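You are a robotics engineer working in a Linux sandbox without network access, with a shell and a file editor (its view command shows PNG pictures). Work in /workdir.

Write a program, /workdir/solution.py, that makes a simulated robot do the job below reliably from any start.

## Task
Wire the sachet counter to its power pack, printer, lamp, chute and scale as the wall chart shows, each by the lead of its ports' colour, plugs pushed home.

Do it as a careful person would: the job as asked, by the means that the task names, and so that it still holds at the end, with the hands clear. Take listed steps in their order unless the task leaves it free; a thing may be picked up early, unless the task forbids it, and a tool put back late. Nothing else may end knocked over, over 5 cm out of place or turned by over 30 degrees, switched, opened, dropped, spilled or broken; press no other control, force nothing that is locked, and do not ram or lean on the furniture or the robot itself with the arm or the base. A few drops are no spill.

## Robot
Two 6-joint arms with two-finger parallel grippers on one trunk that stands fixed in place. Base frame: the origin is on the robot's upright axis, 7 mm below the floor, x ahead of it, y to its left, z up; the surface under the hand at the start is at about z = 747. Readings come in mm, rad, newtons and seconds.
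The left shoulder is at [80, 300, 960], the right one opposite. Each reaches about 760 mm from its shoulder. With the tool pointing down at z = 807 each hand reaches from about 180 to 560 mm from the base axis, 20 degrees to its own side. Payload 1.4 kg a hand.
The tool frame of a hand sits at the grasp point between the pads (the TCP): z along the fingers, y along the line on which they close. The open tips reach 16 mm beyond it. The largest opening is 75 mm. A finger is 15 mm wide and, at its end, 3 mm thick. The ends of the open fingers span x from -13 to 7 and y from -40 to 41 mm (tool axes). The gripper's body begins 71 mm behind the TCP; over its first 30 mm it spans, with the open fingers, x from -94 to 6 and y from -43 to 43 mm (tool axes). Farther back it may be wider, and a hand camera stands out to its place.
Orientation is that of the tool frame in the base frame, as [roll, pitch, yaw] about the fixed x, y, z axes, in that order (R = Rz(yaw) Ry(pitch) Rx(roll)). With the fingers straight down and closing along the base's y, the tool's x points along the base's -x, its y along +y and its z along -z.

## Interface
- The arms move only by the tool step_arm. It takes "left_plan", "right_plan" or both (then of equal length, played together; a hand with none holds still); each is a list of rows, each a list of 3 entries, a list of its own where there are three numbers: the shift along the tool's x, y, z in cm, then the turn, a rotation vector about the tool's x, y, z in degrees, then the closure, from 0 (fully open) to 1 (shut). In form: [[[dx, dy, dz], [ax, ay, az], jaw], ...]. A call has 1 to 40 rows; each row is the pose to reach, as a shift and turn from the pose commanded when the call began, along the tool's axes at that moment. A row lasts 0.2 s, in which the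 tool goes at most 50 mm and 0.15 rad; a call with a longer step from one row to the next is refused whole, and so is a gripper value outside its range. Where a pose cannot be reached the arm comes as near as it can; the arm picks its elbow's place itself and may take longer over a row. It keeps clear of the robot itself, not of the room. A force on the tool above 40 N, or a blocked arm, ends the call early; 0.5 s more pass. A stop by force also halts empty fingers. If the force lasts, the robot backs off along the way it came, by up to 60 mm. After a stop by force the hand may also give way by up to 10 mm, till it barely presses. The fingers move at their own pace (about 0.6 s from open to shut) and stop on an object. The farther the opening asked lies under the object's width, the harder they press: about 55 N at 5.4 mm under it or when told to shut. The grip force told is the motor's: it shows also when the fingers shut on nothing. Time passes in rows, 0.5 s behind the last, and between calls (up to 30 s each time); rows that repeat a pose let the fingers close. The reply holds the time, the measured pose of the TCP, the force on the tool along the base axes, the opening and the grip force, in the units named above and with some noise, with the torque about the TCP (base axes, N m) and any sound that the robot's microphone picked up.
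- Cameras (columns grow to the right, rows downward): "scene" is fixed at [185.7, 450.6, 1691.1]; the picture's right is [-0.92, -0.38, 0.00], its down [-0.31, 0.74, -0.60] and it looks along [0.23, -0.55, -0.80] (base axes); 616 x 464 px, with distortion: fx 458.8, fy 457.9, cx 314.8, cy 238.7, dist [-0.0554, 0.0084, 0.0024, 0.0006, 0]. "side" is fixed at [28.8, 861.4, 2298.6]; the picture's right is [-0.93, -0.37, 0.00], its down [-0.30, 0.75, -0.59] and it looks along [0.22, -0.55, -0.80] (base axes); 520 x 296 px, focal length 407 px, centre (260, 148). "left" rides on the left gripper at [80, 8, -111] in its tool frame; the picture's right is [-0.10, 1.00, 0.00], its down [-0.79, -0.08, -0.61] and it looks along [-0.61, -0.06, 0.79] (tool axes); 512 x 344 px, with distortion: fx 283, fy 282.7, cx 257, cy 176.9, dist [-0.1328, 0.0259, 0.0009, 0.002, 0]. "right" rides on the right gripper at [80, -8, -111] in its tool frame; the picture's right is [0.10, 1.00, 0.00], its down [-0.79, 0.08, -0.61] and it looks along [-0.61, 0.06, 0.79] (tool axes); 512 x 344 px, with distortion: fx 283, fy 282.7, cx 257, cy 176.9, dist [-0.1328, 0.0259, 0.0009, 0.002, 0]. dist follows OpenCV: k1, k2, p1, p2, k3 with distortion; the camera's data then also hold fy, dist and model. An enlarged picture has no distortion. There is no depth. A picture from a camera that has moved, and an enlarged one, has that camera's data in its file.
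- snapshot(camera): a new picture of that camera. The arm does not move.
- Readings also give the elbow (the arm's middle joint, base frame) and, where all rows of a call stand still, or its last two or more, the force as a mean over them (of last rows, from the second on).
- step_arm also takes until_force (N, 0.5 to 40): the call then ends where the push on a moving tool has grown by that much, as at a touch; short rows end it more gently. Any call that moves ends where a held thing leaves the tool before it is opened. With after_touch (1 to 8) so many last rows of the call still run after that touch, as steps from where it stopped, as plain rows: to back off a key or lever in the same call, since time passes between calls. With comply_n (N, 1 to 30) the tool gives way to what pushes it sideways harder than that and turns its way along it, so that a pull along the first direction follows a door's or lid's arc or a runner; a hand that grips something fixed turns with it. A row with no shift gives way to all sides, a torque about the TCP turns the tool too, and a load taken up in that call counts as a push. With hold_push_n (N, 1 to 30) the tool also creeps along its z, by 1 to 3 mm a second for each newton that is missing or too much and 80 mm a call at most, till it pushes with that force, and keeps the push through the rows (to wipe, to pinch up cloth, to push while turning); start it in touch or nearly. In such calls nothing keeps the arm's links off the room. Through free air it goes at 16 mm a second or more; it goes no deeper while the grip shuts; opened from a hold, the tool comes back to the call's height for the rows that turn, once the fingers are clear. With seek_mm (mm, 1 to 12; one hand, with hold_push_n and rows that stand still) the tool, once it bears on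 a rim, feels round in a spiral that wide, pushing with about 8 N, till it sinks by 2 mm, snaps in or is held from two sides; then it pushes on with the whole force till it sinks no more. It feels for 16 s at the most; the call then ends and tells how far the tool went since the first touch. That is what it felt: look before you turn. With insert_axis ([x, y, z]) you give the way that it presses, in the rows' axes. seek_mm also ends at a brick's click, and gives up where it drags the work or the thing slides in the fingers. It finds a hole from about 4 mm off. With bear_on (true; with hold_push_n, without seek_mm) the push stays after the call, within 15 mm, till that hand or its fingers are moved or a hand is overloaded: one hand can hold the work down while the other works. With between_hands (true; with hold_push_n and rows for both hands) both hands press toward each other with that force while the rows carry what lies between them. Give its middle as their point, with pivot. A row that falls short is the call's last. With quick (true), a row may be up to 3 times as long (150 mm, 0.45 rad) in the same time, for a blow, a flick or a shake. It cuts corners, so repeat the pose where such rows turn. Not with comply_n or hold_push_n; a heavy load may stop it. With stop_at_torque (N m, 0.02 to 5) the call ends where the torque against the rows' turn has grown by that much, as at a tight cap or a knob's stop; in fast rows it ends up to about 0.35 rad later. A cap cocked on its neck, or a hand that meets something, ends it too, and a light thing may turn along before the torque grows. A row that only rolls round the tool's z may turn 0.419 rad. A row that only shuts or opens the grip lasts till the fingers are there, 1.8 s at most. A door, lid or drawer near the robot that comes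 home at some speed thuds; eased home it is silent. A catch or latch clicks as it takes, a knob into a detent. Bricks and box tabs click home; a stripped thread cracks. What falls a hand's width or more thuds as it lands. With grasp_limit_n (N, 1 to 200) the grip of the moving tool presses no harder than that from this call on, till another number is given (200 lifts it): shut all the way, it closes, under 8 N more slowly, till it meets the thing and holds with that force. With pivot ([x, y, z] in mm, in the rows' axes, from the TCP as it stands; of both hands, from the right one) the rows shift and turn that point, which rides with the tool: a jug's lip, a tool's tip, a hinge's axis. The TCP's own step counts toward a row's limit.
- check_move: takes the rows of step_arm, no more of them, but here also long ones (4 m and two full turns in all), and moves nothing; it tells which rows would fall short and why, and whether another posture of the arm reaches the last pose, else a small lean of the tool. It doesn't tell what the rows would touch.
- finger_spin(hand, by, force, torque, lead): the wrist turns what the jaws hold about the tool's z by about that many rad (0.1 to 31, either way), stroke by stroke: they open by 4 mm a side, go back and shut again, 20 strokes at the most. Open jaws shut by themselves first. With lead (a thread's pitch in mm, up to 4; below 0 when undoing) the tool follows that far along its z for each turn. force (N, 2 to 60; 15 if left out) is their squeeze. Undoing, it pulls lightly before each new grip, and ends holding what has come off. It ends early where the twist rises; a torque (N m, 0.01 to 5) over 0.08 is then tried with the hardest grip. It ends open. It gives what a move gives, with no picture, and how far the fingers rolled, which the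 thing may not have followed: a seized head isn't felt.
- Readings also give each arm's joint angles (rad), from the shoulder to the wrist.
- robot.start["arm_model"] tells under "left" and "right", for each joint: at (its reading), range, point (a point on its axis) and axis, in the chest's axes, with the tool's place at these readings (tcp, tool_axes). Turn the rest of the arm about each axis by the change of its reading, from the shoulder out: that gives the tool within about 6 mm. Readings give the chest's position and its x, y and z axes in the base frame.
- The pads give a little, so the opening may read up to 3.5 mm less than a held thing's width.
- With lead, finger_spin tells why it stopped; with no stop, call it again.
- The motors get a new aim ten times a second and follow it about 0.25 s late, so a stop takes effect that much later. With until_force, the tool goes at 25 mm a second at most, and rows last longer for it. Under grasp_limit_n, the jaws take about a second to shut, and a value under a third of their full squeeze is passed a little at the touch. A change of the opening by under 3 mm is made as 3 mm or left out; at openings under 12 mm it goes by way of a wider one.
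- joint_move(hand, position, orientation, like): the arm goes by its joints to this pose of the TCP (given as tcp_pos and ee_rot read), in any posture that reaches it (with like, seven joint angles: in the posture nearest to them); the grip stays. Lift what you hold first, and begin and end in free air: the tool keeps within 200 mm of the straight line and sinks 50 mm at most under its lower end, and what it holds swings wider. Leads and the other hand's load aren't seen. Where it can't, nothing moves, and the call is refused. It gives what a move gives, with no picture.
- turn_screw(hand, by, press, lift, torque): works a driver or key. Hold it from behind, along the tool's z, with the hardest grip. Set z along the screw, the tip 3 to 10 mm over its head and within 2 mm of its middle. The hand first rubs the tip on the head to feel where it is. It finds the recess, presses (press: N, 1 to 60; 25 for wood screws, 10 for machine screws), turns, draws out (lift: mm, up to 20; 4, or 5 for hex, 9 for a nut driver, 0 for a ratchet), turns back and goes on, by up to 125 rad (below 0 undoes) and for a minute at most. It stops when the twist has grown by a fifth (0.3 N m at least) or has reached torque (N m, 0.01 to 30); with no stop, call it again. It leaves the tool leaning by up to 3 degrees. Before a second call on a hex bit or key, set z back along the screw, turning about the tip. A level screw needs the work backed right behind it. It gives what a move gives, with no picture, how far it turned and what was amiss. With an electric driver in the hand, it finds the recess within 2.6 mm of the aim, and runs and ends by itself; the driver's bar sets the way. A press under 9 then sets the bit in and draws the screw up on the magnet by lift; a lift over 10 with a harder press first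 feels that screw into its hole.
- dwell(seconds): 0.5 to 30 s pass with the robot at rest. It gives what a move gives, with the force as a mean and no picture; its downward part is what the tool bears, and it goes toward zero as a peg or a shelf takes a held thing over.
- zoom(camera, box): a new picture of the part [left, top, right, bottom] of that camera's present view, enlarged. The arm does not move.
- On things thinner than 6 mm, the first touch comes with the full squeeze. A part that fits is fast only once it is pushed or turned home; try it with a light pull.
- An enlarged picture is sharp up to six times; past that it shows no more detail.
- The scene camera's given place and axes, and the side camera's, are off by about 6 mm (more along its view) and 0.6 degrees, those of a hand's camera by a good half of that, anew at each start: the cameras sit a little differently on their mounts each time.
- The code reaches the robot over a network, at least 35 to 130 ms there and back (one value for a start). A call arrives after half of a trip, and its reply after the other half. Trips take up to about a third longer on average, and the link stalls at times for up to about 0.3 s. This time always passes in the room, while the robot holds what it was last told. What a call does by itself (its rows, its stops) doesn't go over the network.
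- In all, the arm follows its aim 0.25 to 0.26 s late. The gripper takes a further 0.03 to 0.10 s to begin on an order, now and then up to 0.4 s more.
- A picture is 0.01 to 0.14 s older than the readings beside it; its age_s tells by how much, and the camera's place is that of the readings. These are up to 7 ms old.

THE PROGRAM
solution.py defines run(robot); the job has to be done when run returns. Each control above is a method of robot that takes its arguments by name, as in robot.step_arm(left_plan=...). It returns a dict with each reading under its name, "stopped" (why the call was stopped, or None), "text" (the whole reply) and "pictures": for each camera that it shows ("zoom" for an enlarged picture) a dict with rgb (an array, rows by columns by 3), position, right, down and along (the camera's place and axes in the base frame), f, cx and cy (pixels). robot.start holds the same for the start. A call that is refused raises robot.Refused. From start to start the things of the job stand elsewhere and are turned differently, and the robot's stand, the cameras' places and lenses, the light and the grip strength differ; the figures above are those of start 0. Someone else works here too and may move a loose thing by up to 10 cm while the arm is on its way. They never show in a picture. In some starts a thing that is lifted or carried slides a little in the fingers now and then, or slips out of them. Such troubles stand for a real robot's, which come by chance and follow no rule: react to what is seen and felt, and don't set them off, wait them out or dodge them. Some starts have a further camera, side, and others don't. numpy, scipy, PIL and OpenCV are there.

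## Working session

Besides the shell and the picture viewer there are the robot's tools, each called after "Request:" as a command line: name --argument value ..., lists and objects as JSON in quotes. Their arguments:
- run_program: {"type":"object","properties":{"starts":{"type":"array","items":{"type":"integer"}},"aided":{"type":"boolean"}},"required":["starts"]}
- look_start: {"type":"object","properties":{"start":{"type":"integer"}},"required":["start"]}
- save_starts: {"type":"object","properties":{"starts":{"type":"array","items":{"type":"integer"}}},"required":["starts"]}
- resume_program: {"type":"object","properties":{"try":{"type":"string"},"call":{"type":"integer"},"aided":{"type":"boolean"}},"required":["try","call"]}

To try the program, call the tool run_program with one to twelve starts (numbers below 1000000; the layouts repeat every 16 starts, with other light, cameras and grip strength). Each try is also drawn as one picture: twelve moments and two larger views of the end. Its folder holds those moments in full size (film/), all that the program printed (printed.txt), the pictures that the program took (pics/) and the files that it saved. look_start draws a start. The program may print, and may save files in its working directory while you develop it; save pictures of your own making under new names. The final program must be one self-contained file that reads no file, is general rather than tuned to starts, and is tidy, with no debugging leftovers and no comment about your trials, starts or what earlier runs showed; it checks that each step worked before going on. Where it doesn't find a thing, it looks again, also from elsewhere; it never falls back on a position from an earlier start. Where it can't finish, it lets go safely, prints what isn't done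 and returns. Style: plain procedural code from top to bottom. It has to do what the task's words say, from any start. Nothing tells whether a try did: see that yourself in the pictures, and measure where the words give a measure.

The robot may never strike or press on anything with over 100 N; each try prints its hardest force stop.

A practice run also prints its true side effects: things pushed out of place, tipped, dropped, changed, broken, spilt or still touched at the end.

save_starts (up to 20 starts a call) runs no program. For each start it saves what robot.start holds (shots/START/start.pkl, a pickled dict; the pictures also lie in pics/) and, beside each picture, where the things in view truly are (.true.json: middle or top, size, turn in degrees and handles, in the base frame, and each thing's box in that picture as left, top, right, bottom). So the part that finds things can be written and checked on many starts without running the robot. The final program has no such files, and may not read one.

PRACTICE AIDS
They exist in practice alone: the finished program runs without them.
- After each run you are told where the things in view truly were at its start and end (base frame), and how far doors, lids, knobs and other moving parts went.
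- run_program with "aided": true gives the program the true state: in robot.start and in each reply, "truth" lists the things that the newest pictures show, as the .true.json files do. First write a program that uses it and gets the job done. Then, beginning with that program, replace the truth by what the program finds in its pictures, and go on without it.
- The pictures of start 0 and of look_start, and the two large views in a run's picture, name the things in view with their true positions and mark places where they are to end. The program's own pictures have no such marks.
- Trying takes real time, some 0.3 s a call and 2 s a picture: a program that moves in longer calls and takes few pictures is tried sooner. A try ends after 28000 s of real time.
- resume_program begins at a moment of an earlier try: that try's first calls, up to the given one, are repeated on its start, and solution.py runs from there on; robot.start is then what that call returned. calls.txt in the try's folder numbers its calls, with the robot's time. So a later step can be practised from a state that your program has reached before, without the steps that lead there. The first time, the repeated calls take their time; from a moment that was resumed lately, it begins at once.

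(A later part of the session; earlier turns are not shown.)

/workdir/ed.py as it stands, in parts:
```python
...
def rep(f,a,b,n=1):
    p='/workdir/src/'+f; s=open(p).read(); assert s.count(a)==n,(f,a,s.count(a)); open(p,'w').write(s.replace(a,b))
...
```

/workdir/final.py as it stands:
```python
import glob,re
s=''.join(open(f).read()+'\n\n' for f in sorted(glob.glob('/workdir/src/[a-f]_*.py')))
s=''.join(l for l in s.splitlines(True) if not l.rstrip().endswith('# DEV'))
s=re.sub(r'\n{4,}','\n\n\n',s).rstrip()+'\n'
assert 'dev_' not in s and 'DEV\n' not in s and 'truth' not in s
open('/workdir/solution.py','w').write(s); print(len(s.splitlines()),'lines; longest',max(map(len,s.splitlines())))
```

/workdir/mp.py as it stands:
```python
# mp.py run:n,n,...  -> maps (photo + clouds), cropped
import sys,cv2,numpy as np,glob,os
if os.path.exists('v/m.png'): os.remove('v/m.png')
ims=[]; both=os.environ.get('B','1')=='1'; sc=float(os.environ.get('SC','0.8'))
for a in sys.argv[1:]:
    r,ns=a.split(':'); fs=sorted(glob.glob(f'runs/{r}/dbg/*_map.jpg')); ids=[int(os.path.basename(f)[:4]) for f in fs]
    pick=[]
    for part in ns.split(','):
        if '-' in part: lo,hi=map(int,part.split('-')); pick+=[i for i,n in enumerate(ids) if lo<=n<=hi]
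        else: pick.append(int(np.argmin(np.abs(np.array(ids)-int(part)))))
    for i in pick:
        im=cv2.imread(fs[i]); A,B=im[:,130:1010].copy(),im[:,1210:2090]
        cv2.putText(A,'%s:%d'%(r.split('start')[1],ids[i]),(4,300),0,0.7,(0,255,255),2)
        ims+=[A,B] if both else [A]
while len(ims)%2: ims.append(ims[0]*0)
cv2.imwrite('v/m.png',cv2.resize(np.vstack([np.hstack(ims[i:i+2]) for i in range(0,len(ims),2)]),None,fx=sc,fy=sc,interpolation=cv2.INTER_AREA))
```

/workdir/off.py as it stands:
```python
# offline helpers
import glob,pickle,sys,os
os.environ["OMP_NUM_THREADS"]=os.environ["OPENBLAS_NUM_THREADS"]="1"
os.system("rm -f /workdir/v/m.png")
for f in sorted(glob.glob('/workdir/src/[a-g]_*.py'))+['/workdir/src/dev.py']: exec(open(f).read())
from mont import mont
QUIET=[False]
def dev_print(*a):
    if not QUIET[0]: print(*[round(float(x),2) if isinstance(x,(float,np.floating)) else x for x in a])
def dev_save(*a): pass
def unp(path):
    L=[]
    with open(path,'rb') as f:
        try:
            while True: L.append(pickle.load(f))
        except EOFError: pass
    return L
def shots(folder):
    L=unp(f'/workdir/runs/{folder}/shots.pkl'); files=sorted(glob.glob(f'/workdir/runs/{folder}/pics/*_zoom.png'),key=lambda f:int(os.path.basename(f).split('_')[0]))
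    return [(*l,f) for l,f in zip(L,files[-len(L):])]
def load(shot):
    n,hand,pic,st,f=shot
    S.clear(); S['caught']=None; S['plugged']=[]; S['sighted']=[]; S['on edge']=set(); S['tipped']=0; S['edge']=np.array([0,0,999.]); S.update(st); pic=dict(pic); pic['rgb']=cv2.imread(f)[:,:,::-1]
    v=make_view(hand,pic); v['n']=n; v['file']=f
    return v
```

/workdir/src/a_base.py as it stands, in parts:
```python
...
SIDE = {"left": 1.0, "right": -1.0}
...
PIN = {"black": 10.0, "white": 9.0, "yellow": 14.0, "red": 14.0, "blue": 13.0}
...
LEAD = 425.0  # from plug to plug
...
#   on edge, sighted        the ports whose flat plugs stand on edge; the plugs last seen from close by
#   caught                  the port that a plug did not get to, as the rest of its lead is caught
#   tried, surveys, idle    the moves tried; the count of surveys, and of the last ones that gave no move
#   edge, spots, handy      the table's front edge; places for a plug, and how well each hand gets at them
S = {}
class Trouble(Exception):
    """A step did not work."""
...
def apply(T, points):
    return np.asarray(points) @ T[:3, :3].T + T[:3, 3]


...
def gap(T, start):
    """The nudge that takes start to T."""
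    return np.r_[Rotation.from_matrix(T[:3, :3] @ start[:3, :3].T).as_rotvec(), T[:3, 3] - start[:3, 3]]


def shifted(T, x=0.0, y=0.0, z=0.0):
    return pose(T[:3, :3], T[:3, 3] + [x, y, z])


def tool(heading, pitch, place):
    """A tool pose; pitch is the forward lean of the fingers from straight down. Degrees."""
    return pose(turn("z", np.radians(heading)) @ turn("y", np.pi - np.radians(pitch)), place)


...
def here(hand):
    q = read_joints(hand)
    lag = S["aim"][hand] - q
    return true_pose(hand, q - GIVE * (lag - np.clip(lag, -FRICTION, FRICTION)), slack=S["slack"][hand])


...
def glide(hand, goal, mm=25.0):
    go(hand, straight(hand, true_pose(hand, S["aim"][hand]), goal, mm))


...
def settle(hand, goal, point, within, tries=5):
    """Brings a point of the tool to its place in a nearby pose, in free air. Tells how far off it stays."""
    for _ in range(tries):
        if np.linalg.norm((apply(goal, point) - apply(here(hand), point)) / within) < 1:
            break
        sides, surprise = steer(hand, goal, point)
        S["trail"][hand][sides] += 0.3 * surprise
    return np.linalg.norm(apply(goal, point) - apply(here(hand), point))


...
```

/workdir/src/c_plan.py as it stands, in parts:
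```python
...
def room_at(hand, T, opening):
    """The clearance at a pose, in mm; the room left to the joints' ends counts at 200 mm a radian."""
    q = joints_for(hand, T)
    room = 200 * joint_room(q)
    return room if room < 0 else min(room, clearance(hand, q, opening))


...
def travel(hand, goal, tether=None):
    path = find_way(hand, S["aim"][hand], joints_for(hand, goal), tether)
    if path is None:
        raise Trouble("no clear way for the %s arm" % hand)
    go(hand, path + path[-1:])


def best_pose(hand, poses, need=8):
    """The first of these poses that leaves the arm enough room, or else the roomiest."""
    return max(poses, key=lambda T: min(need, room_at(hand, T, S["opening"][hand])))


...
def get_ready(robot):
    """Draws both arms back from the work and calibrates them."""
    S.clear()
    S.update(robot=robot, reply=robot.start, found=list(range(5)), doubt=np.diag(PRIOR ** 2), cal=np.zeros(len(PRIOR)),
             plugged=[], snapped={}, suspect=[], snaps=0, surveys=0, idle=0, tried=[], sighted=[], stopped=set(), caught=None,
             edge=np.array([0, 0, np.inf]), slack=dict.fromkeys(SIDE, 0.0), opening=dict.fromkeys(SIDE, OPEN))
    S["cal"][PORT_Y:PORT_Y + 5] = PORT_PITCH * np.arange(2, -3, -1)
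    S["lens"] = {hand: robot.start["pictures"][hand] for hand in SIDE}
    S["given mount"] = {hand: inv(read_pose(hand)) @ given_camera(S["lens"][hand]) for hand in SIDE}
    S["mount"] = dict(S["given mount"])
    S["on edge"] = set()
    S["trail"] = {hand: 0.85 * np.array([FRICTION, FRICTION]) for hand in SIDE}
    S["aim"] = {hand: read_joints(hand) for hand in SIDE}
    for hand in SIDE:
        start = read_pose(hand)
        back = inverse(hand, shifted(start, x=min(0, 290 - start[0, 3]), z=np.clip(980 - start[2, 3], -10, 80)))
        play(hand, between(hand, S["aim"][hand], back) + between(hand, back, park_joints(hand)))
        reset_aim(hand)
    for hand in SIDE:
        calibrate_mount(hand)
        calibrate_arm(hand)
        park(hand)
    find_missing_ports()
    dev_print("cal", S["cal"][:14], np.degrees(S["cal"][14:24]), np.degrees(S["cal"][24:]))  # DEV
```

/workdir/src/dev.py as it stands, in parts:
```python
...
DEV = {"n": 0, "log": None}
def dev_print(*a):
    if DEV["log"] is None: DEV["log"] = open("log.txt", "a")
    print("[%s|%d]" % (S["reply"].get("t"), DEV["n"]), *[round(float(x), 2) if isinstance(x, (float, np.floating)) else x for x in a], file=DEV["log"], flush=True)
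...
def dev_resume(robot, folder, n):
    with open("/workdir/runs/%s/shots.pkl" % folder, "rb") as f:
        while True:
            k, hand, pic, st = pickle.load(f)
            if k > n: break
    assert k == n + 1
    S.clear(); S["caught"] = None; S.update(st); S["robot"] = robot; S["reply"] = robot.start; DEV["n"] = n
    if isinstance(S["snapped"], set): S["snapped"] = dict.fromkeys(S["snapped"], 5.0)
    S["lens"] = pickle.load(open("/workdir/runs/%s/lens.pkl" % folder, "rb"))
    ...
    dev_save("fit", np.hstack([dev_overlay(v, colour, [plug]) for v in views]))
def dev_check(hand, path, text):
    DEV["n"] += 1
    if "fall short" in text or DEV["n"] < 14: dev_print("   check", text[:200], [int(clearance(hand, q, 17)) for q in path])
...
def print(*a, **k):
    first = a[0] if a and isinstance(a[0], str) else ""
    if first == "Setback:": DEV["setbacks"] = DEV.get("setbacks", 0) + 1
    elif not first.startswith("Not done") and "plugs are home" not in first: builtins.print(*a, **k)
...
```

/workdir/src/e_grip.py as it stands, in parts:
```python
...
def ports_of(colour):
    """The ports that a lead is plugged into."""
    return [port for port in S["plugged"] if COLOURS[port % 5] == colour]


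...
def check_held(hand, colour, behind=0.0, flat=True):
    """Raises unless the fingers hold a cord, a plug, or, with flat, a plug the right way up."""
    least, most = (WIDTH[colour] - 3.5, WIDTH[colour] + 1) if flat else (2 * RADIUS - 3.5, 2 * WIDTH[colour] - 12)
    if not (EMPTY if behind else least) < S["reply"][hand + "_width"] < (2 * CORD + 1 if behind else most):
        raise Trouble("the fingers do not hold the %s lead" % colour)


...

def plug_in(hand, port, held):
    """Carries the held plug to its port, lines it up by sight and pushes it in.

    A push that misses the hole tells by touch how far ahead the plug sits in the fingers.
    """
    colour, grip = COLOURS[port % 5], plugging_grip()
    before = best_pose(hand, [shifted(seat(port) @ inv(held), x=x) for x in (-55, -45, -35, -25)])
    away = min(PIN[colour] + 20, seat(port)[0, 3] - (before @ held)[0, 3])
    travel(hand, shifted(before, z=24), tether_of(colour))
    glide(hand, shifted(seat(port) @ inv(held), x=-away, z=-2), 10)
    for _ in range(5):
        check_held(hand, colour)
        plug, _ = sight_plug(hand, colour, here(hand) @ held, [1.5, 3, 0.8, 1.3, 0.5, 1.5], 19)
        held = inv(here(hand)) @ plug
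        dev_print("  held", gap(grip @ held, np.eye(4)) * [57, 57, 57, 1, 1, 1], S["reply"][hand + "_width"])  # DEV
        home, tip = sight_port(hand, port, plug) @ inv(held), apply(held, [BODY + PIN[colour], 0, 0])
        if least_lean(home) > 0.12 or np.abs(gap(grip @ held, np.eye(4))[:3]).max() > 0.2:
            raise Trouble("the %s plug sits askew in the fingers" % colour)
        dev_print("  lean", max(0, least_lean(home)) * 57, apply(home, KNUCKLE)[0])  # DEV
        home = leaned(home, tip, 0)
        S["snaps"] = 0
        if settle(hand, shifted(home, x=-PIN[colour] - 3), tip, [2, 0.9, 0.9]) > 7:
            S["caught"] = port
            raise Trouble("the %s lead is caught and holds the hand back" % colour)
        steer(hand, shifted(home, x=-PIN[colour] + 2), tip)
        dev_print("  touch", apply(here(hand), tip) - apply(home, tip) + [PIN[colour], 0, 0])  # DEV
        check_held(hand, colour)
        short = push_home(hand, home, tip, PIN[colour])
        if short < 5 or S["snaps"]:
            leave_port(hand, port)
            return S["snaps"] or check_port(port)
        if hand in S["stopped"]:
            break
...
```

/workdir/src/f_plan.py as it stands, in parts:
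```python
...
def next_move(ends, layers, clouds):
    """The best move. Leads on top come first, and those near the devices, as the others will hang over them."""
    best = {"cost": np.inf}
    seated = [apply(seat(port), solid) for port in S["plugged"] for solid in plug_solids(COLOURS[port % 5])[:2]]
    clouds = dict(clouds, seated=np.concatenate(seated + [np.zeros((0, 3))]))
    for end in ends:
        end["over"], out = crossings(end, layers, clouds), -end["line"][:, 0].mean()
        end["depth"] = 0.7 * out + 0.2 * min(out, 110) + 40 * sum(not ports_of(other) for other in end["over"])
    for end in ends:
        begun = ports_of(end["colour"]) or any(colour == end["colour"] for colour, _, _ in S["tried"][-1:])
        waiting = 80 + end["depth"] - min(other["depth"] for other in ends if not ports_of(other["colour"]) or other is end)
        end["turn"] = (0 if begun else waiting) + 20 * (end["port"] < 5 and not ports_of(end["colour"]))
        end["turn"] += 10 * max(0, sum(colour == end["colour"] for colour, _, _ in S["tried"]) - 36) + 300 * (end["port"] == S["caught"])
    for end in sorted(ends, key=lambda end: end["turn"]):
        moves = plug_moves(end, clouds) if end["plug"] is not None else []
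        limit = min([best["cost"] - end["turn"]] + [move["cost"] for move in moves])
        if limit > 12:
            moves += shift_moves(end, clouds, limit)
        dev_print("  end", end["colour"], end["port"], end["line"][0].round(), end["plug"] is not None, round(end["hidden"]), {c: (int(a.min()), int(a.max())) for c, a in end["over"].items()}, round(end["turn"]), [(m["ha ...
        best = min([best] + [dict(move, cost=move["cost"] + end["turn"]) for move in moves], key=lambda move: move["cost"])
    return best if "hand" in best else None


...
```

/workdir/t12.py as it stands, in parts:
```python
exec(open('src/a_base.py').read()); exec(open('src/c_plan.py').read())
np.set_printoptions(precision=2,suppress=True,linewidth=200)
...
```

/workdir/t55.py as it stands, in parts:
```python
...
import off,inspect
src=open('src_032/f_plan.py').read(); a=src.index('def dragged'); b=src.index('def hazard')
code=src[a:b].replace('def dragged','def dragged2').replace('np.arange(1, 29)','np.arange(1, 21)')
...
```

View /workdir/v/m.png

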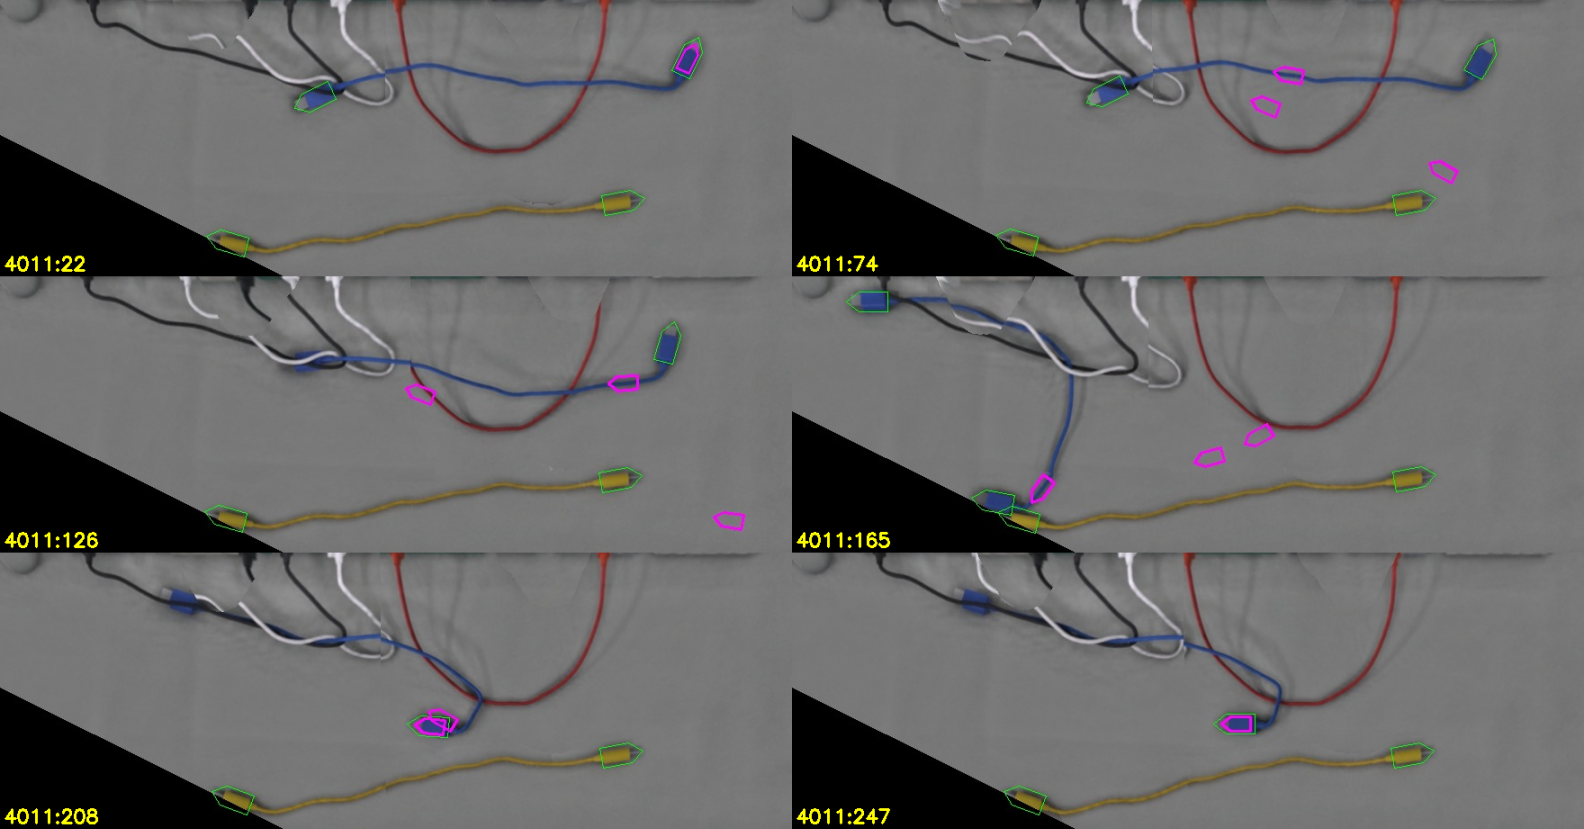

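```bash
cd /workdir; grep -E "MOVE|TROUBLE|  end" runs/050_start4011/log.txt | sed 's/array//g' | cut -c1-180 | head -42;  B=0 SC=0.85 python3 mp.py 050_start4011:0-620
```

```text
[98.3|100]   end red 8 [ -40. -314.] True 0 {} 80 [('r', 0, False, 20)]
[98.3|100]   end red 3 [-20. 122.] True 0 {} 100 []
[98.3|100]   end white 6 [-88. 200.] True 0 {} 136 []
[98.3|100]   end white 1 [-118. -204.] True 0 {} 156 [('l', 0, True, 48), ('l', 0, True, 51)]
[98.3|100]   end black 5 [-158.  266.] True 0 {'blue': (157, 167)} 216 [('l', 0, True, 5), ('l', 0, True, 8)]
[98.3|100]   end blue 9 [-163. -243.] True 0 {'black': (150, 155)} 218 [('r', 0, True, 16), ('r', 0, True, 19)]
[98.3|100]   end black 0 [-184. -137.] True 0 {'blue': (263, 273)} 236 []
[98.3|100]   end blue 4 [-116.  186.] True 0 {'black': (285, 290)} 238 []
[98.3|100]   end yellow 7 [-229. -278.] True 0 {} 250 [('r', 0, True, 63), ('r', 0, True, 66)]
[98.3|100]   end yellow 2 [-273.  152.] True 0 {} 270 [('r', 0, True, 15), ('r', 0, True, 16)]
[98.3|100] MOVE right red 8 behind 0 [([ -40., -314.,  -95.]), ([-130., -335.,  -20.])] grip [ 0.   0.4 -0.9] 100 
[148.1|137]   end red 8 [-127. -339.] True 0 {} 0 [('r', 0, True, 8), ('r', 0, True, 8)]
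[148.1|137]   end red 3 [-53.  -1.] True 0 {} 20 []
[148.1|137]   end white 6 [-87. 201.] True 0 {'red': (292, 303)} 80 []
[148.1|137]   end white 1 [-119. -203.] True 0 {'red': (127, 138)} 100 [('l', 0, True, 78), ('l', 0, True, 81)]
[148.1|137]   end black 5 [-155.  269.] True 0 {'blue': (156, 166)} 119 [('l', 0, True, 5), ('l', 0, True, 8)]
[148.1|137]   end black 0 [-185. -137.] True 0 {'blue': (264, 274)} 139 []
[148.1|137]   end yellow 7 [-231. -272.] True 0 {} 154 []
[148.1|137]   end blue 9 [-164. -243.] True 0 {'black': (152, 156), 'red': (99, 105)} 163 [('r', 0, True, 20), ('r', 0, True, 23)]
[148.1|137]   end yellow 2 [-273.  154.] True 0 {} 174 [('r', 0, True, 15), ('r', 0, True, 16)]
[148.1|137]   end blue 4 [-114.  186.] True 0 {'black': (284, 288), 'red': (335, 341)} 183 []
[148.1|137] MOVE right red 8 behind 0 [([-127., -339.,  -25.])] grip [ 0.7  0.  -0.7] 2 
[221.3|196]   end red 3 [-53.   4.] True 0 {} 0 [('l', 0, True, 10), ('l', 0, True, 12)]
[221.3|196]   end white 6 [-88. 204.] True 0 {'red': (258, 273)} 80 []
[221.3|196]   end white 1 [-119. -201.] True 0 {'red': (157, 172)} 100 [('l', 0, True, 76), ('l', 0, True, 79)]
[221.3|196]   end black 5 [-154.  271.] True 0 {'blue': (159, 169)} 159 [('l', 0, True, 4), ('l', 0, True, 7)]
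[221.3|196]   end blue 9 [-164. -239.] True 0 {'black': (125, 154), 'red': (24, 129)} 162 []
[221.3|196]   end black 0 [-183. -135.] True 0 {'blue': (261, 271)} 179 []
[221.3|196]   end blue 4 [-114.  187.] True 0 {'black': (281, 310), 'red': (306, 411)} 182 []
[221.3|196]   end yellow 7 [-230. -274.] True 0 {} 194 [('r', 0, True, 63), ('r', 0, True, 66)]
[221.3|196]   end yellow 2 [-274.  152.] True 0 {} 214 [('r', 0, True, 13), ('r', 0, True, 16)]
[221.3|196] MOVE right red 3 behind 0 [([-53.,   4.,  50.])] grip [ 0.6 -0.3 -0.7] 10 s-24
[281.3|245]   end white 6 [-87. 201.] True 0 {'red': (275, 284)} 80 [('r', 105.0, False, 43), ('l', 105.0, False, 34)]
[281.3|245]   end white 1 [-120. -203.] True 0 {'red': (146, 155)} 100 [('l', 0, True, 200), ('l', 0, True, 205)]
[281.3|245]   end black 5 [-155.  269.] True 0 {'blue': (156, 166)} 161 [('l', 0, True, 5), ('l', 0, True, 8)]
[281.3|245]   end blue 9 [-165. -243.] True 0 {'black': (167, 171), 'red': (43, 138)} 162 []
[281.3|245]   end black 0 [-188. -136.] True 0 {'blue': (264, 274)} 181 []
[281.3|245]   end blue 4 [-115.  185.] True 0 {'black': (269, 273), 'red': (302, 397)} 182 []
[281.3|245]   end yellow 7 [-230. -275.] True 0 {} 194 [('r', 0, True, 63), ('r', 0, True, 66)]
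[281.3|245]   end yellow 2 [-275.  151.] True 0 {} 214 [('r', 0, True, 13), ('r', 0, True, 16)]
[281.3|245] MOVE left white 6 behind 105.0 [([-77., 116.,  72.]), ([-222.,   74.,   60.])] grip [ 0.3 -0.  -1. ] 114 
[327.3|282]   end white 6 [-171.  135.] True 0 {'red': (303, 317)} 0 [('l', 0, False, 21), ('r', 0, False, 20)]
```

View /workdir/v/m.png

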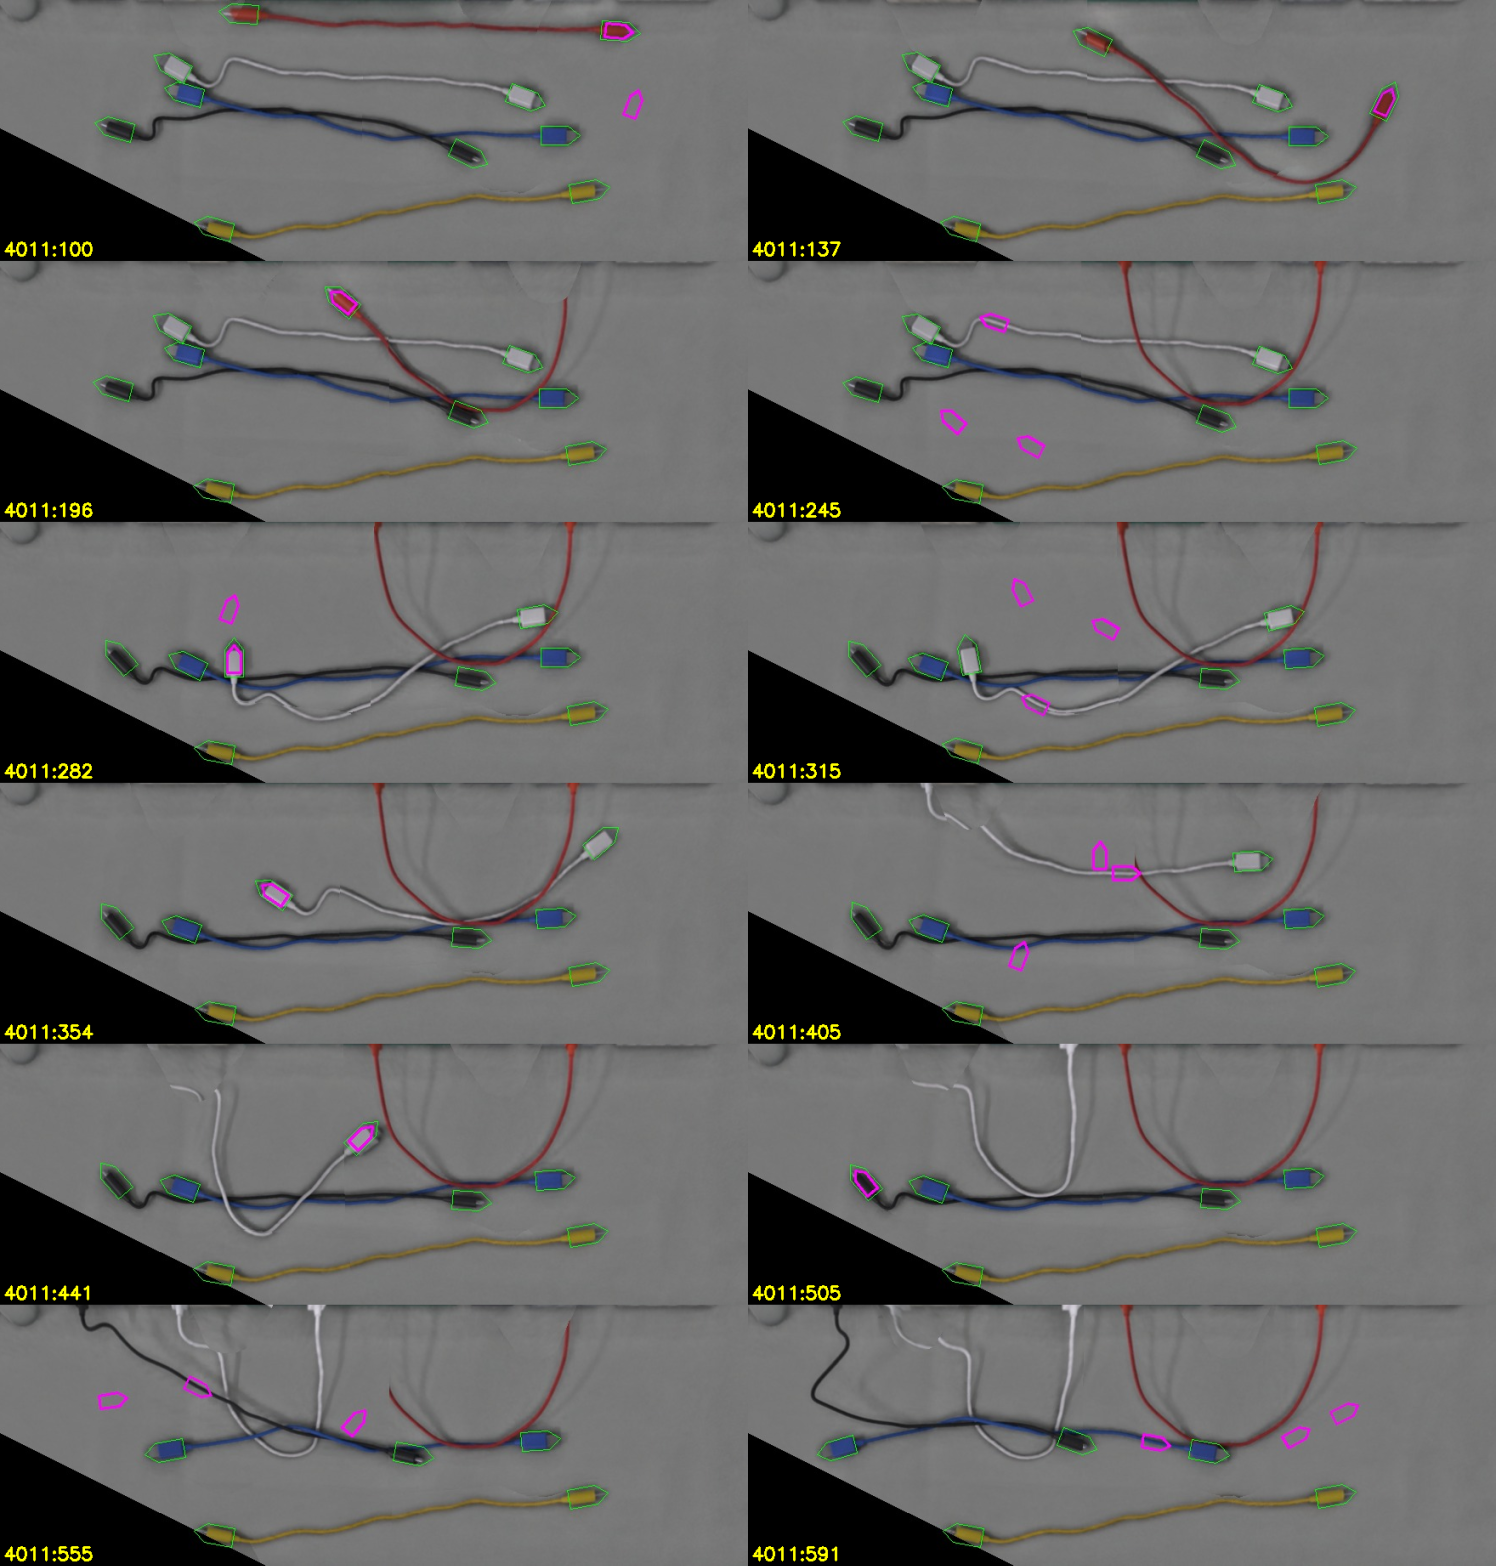

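```bash
cd /workdir; cat > t80.py <<'E'
exec(open('off.py').read())
load(shots('050_start4011')[-1]); print(S['cal'][:4])
for hand,ys in (('right',(-100,0,50,100,150,200)),('left',(0,-100,-150,-200,-250))):
  for y in ys:
    out=[]
    for z in (300,400,450,500,550,600):
        b=max((min(30,room_at(hand,tool(h*-SIDE[hand],p,[-120,y,z]),17.))-abs(p-100)/100-h/300,h,p) for h in (0,25,50) for p in (42,60,80,100,120))
        out.append((z,int(b[0]),b[1],b[2]))
    print(hand,y,out)
E
python3 t80.py
```

```text
[  0.02 533.35  15.84 776.71]
right -100 [(300, 30, 0, 100), (400, 30, 0, 100), (450, 30, 0, 100), (500, 30, 0, 100), (550, 30, 0, 100), (600, 30, 0, 100)]
right 0 [(300, 30, 0, 100), (400, 30, 0, 100), (450, 30, 0, 100), (500, 30, 0, 100), (550, 30, 0, 100), (600, 30, 0, 100)]
right 50 [(300, 30, 0, 100), (400, 30, 0, 100), (450, 30, 0, 100), (500, 30, 0, 100), (550, 30, 0, 100), (600, 29, 25, 100)]
right 100 [(300, 30, 0, 100), (400, 30, 0, 100), (450, 30, 0, 100), (500, 30, 0, 100), (550, 30, 0, 100), (600, 29, 50, 100)]
right 150 [(300, 30, 0, 100), (400, 30, 0, 100), (450, 30, 0, 100), (500, 30, 0, 100), (550, 29, 25, 100), (600, 29, 25, 120)]
right 200 [(300, 30, 0, 100), (400, 30, 0, 100), (450, 29, 25, 100), (500, 29, 25, 100), (550, 29, 25, 120), (600, 29, 50, 120)]
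left 0 [(300, 30, 0, 100), (400, 30, 0, 100), (450, 30, 0, 100), (500, 30, 0, 100), (550, 30, 0, 100), (600, 30, 0, 100)]
left -100 [(300, 30, 0, 100), (400, 30, 0, 100), (450, 30, 0, 100), (500, 30, 0, 100), (550, 30, 0, 100), (600, 29, 25, 100)]
left -150 [(300, 30, 0, 100), (400, 30, 0, 100), (450, 30, 0, 100), (500, 30, 0, 100), (550, 29, 25, 100), (600, 29, 25, 120)]
left -200 [(300, 30, 0, 100), (400, 30, 0, 100), (450, 30, 0, 100), (500, 29, 25, 100), (550, 29, 50, 100), (600, 29, 25, 120)]
left -250 [(300, 30, 0, 100), (400, 29, 25, 100), (450, 29, 25, 100), (500, 29, 50, 100), (550, 29, 50, 120), (600, -42, 0, 100)]
```

View /workdir/runs/062_start4011/film/11_1255s.png

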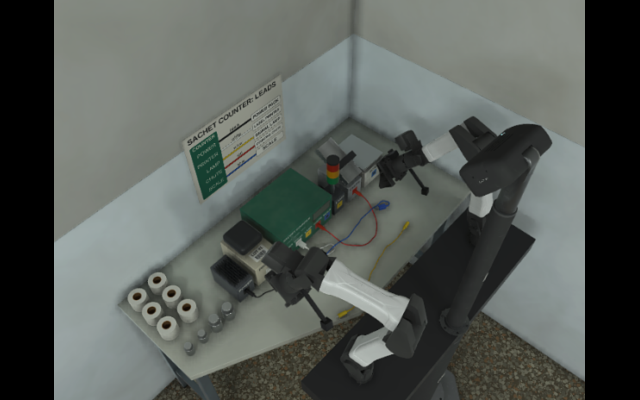

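```bash
cd /workdir; python3 - <<'E'
from ed import *
rep('f_plan.py',''' + 300 * (end["port"] == S["caught"])''','')
rep('f_plan.py','''    S["caught"] = None
''','')
rep('c_plan.py',''' caught=None,''','')
rep('a_base.py','''#   caught                  the port that a plug did not get to, as the rest of its lead is caught
''','')
rep('a_base.py','''    return np.linalg.norm(apply(goal, point) - apply(here(hand), point))
''','''    return apply(here(hand), point) - apply(goal, point)
''')
rep('e_grip.py','''        if settle(hand, shifted(home, x=-PIN[colour] - 3), tip, [2, 0.9, 0.9]) > 7:
            S["caught"] = port
            raise Trouble("the %s lead is caught and holds the hand back" % colour)
''','''        held_back = settle(hand, shifted(home, x=-PIN[colour] - 3), tip, [2, 0.9, 0.9])[1]
        if abs(held_back) > 5 and count % 2 == 0 and not ports_of(colour):
            draw_out(hand, shifted(before, z=24), np.sign(held_back))
            glide(hand, shifted(home, x=-away), 10)
            continue
''')
rep('e_grip.py','''    for _ in range(5):
        check_held(hand, colour)
''','''    for count in range(6):
        check_held(hand, colour)
''')
rep('e_grip.py','''def plug_in(hand, port, held):''','''def draw_out(hand, start, side):
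    """Frees the held lead, whose far plug is caught in other leads to that side, by lifting it till it hangs."""
    y = np.clip(start[1, 3] + side * (LEAD + 100), -200, 200)
    top = best_pose(hand, [tool(25 * side, 100, [-120, y, LEAD + more]) for more in (130, 80, 30, -20)], 20)
    dev_print("  draw out", top[:3, 3])  # DEV
    glide(hand, start, 10)
    for stop in (shifted(top, z=-300), top, start):
        travel(hand, stop)
        dev_print("  drawn", gap(here(hand), stop)[3:], S["reply"][hand + "_wrist_force"]); dev_scene()  # DEV


def plug_in(hand, port, held):''')
rep('dev.py','''def dev_check(''','''def dev_scene():
    DEV["n"] += 1
    S["robot"].snapshot(camera="scene")
def dev_check(''')
E
./res2.sh 049_start4011 050_start4011 809 4 "S['plugged']=[0,1,3,5,6,8]"
```

```text
resume at call 754 445 445
```

Request:
resume_program --try "049_start4011" --call 754

```text
start 4011: the program ran to its end; ended at 1219 s after 238 calls; force stops 0; side effects: none; picture: runs/063_start4011/film.png
truly, at the start (base frame, mm): black lead middle [384.0, 93.0, 746.0]; black plug middle [364.0, 287.0, 749.0], turned -18.0 degrees; black plug middle [351.0, -115.0, 750.0], turned 157.0 degrees; white lead middle [438.0, 28.0, 745.0]; white plug middle [438.0, 221.0, 750.0], turned -29.0 degrees; white plug middle [419.0, -183.0, 749.0], turned 162.0 degrees; yellow lead middle [281.0, -45.0, 745.0]; yellow plug middle [312.0, -260.0, 749.0], turned -170.0 degrees; red lead middle [503.0, -73.0, 745.0]; red plug middle [506.0, 145.0, 749.0], turned -1.0 degrees; red plug middle [501.0, -291.0, 749.0], turned 178.0 degrees; blue lead middle [380.0, -7.0, 746.0]; blue plug middle [408.0, 208.0, 750.0], turned -12.0 degrees; blue plug middle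 [374.0, -224.0, 749.0], turned -180.0 degrees; large check weight middle [511.0, 410.0, 775.0], turned 2.0 degrees; large check weight middle [510.0, 464.0, 775.0], turned 2.0 degrees
truly, at the end (base frame, mm): black lead middle [442.0, 168.0, 769.0]; black plug middle [505.0, 321.0, 783.0], turned -85.0 degrees; black plug middle [512.0, 124.0, 783.0], turned -87.0 degrees; white lead middle [428.0, 102.0, 762.0]; white plug middle [508.0, 219.0, 783.0], turned -88.0 degrees; white plug middle [513.0, 73.0, 783.0], turned -84.0 degrees; yellow lead middle [410.0, -68.0, 762.0]; yellow plug middle [517.0, 24.0, 783.0], turned -88.0 degrees; yellow plug middle [523.0, -146.0, 783.0], turned -88.0 degrees; red lead middle [419.0, -137.0, 761.0]; red plug middle [519.0, -26.0, 783.0], turned -88.0 degrees; red plug middle [525.0, -233.0, 783.0], turned -88.0 degrees; blue lead middle [410.0, -201.0, 754.0]; blue plug middle [422.0, -9.0, 749.0], turned -36.0 degrees; blue plug middle [529.0, -351.0, 783.0], turned -88.0 degrees; large check weight middle [511.0, 410.0, 775.0], turned 2.0 degrees
home 0 plugged 9 setbacks 0
```

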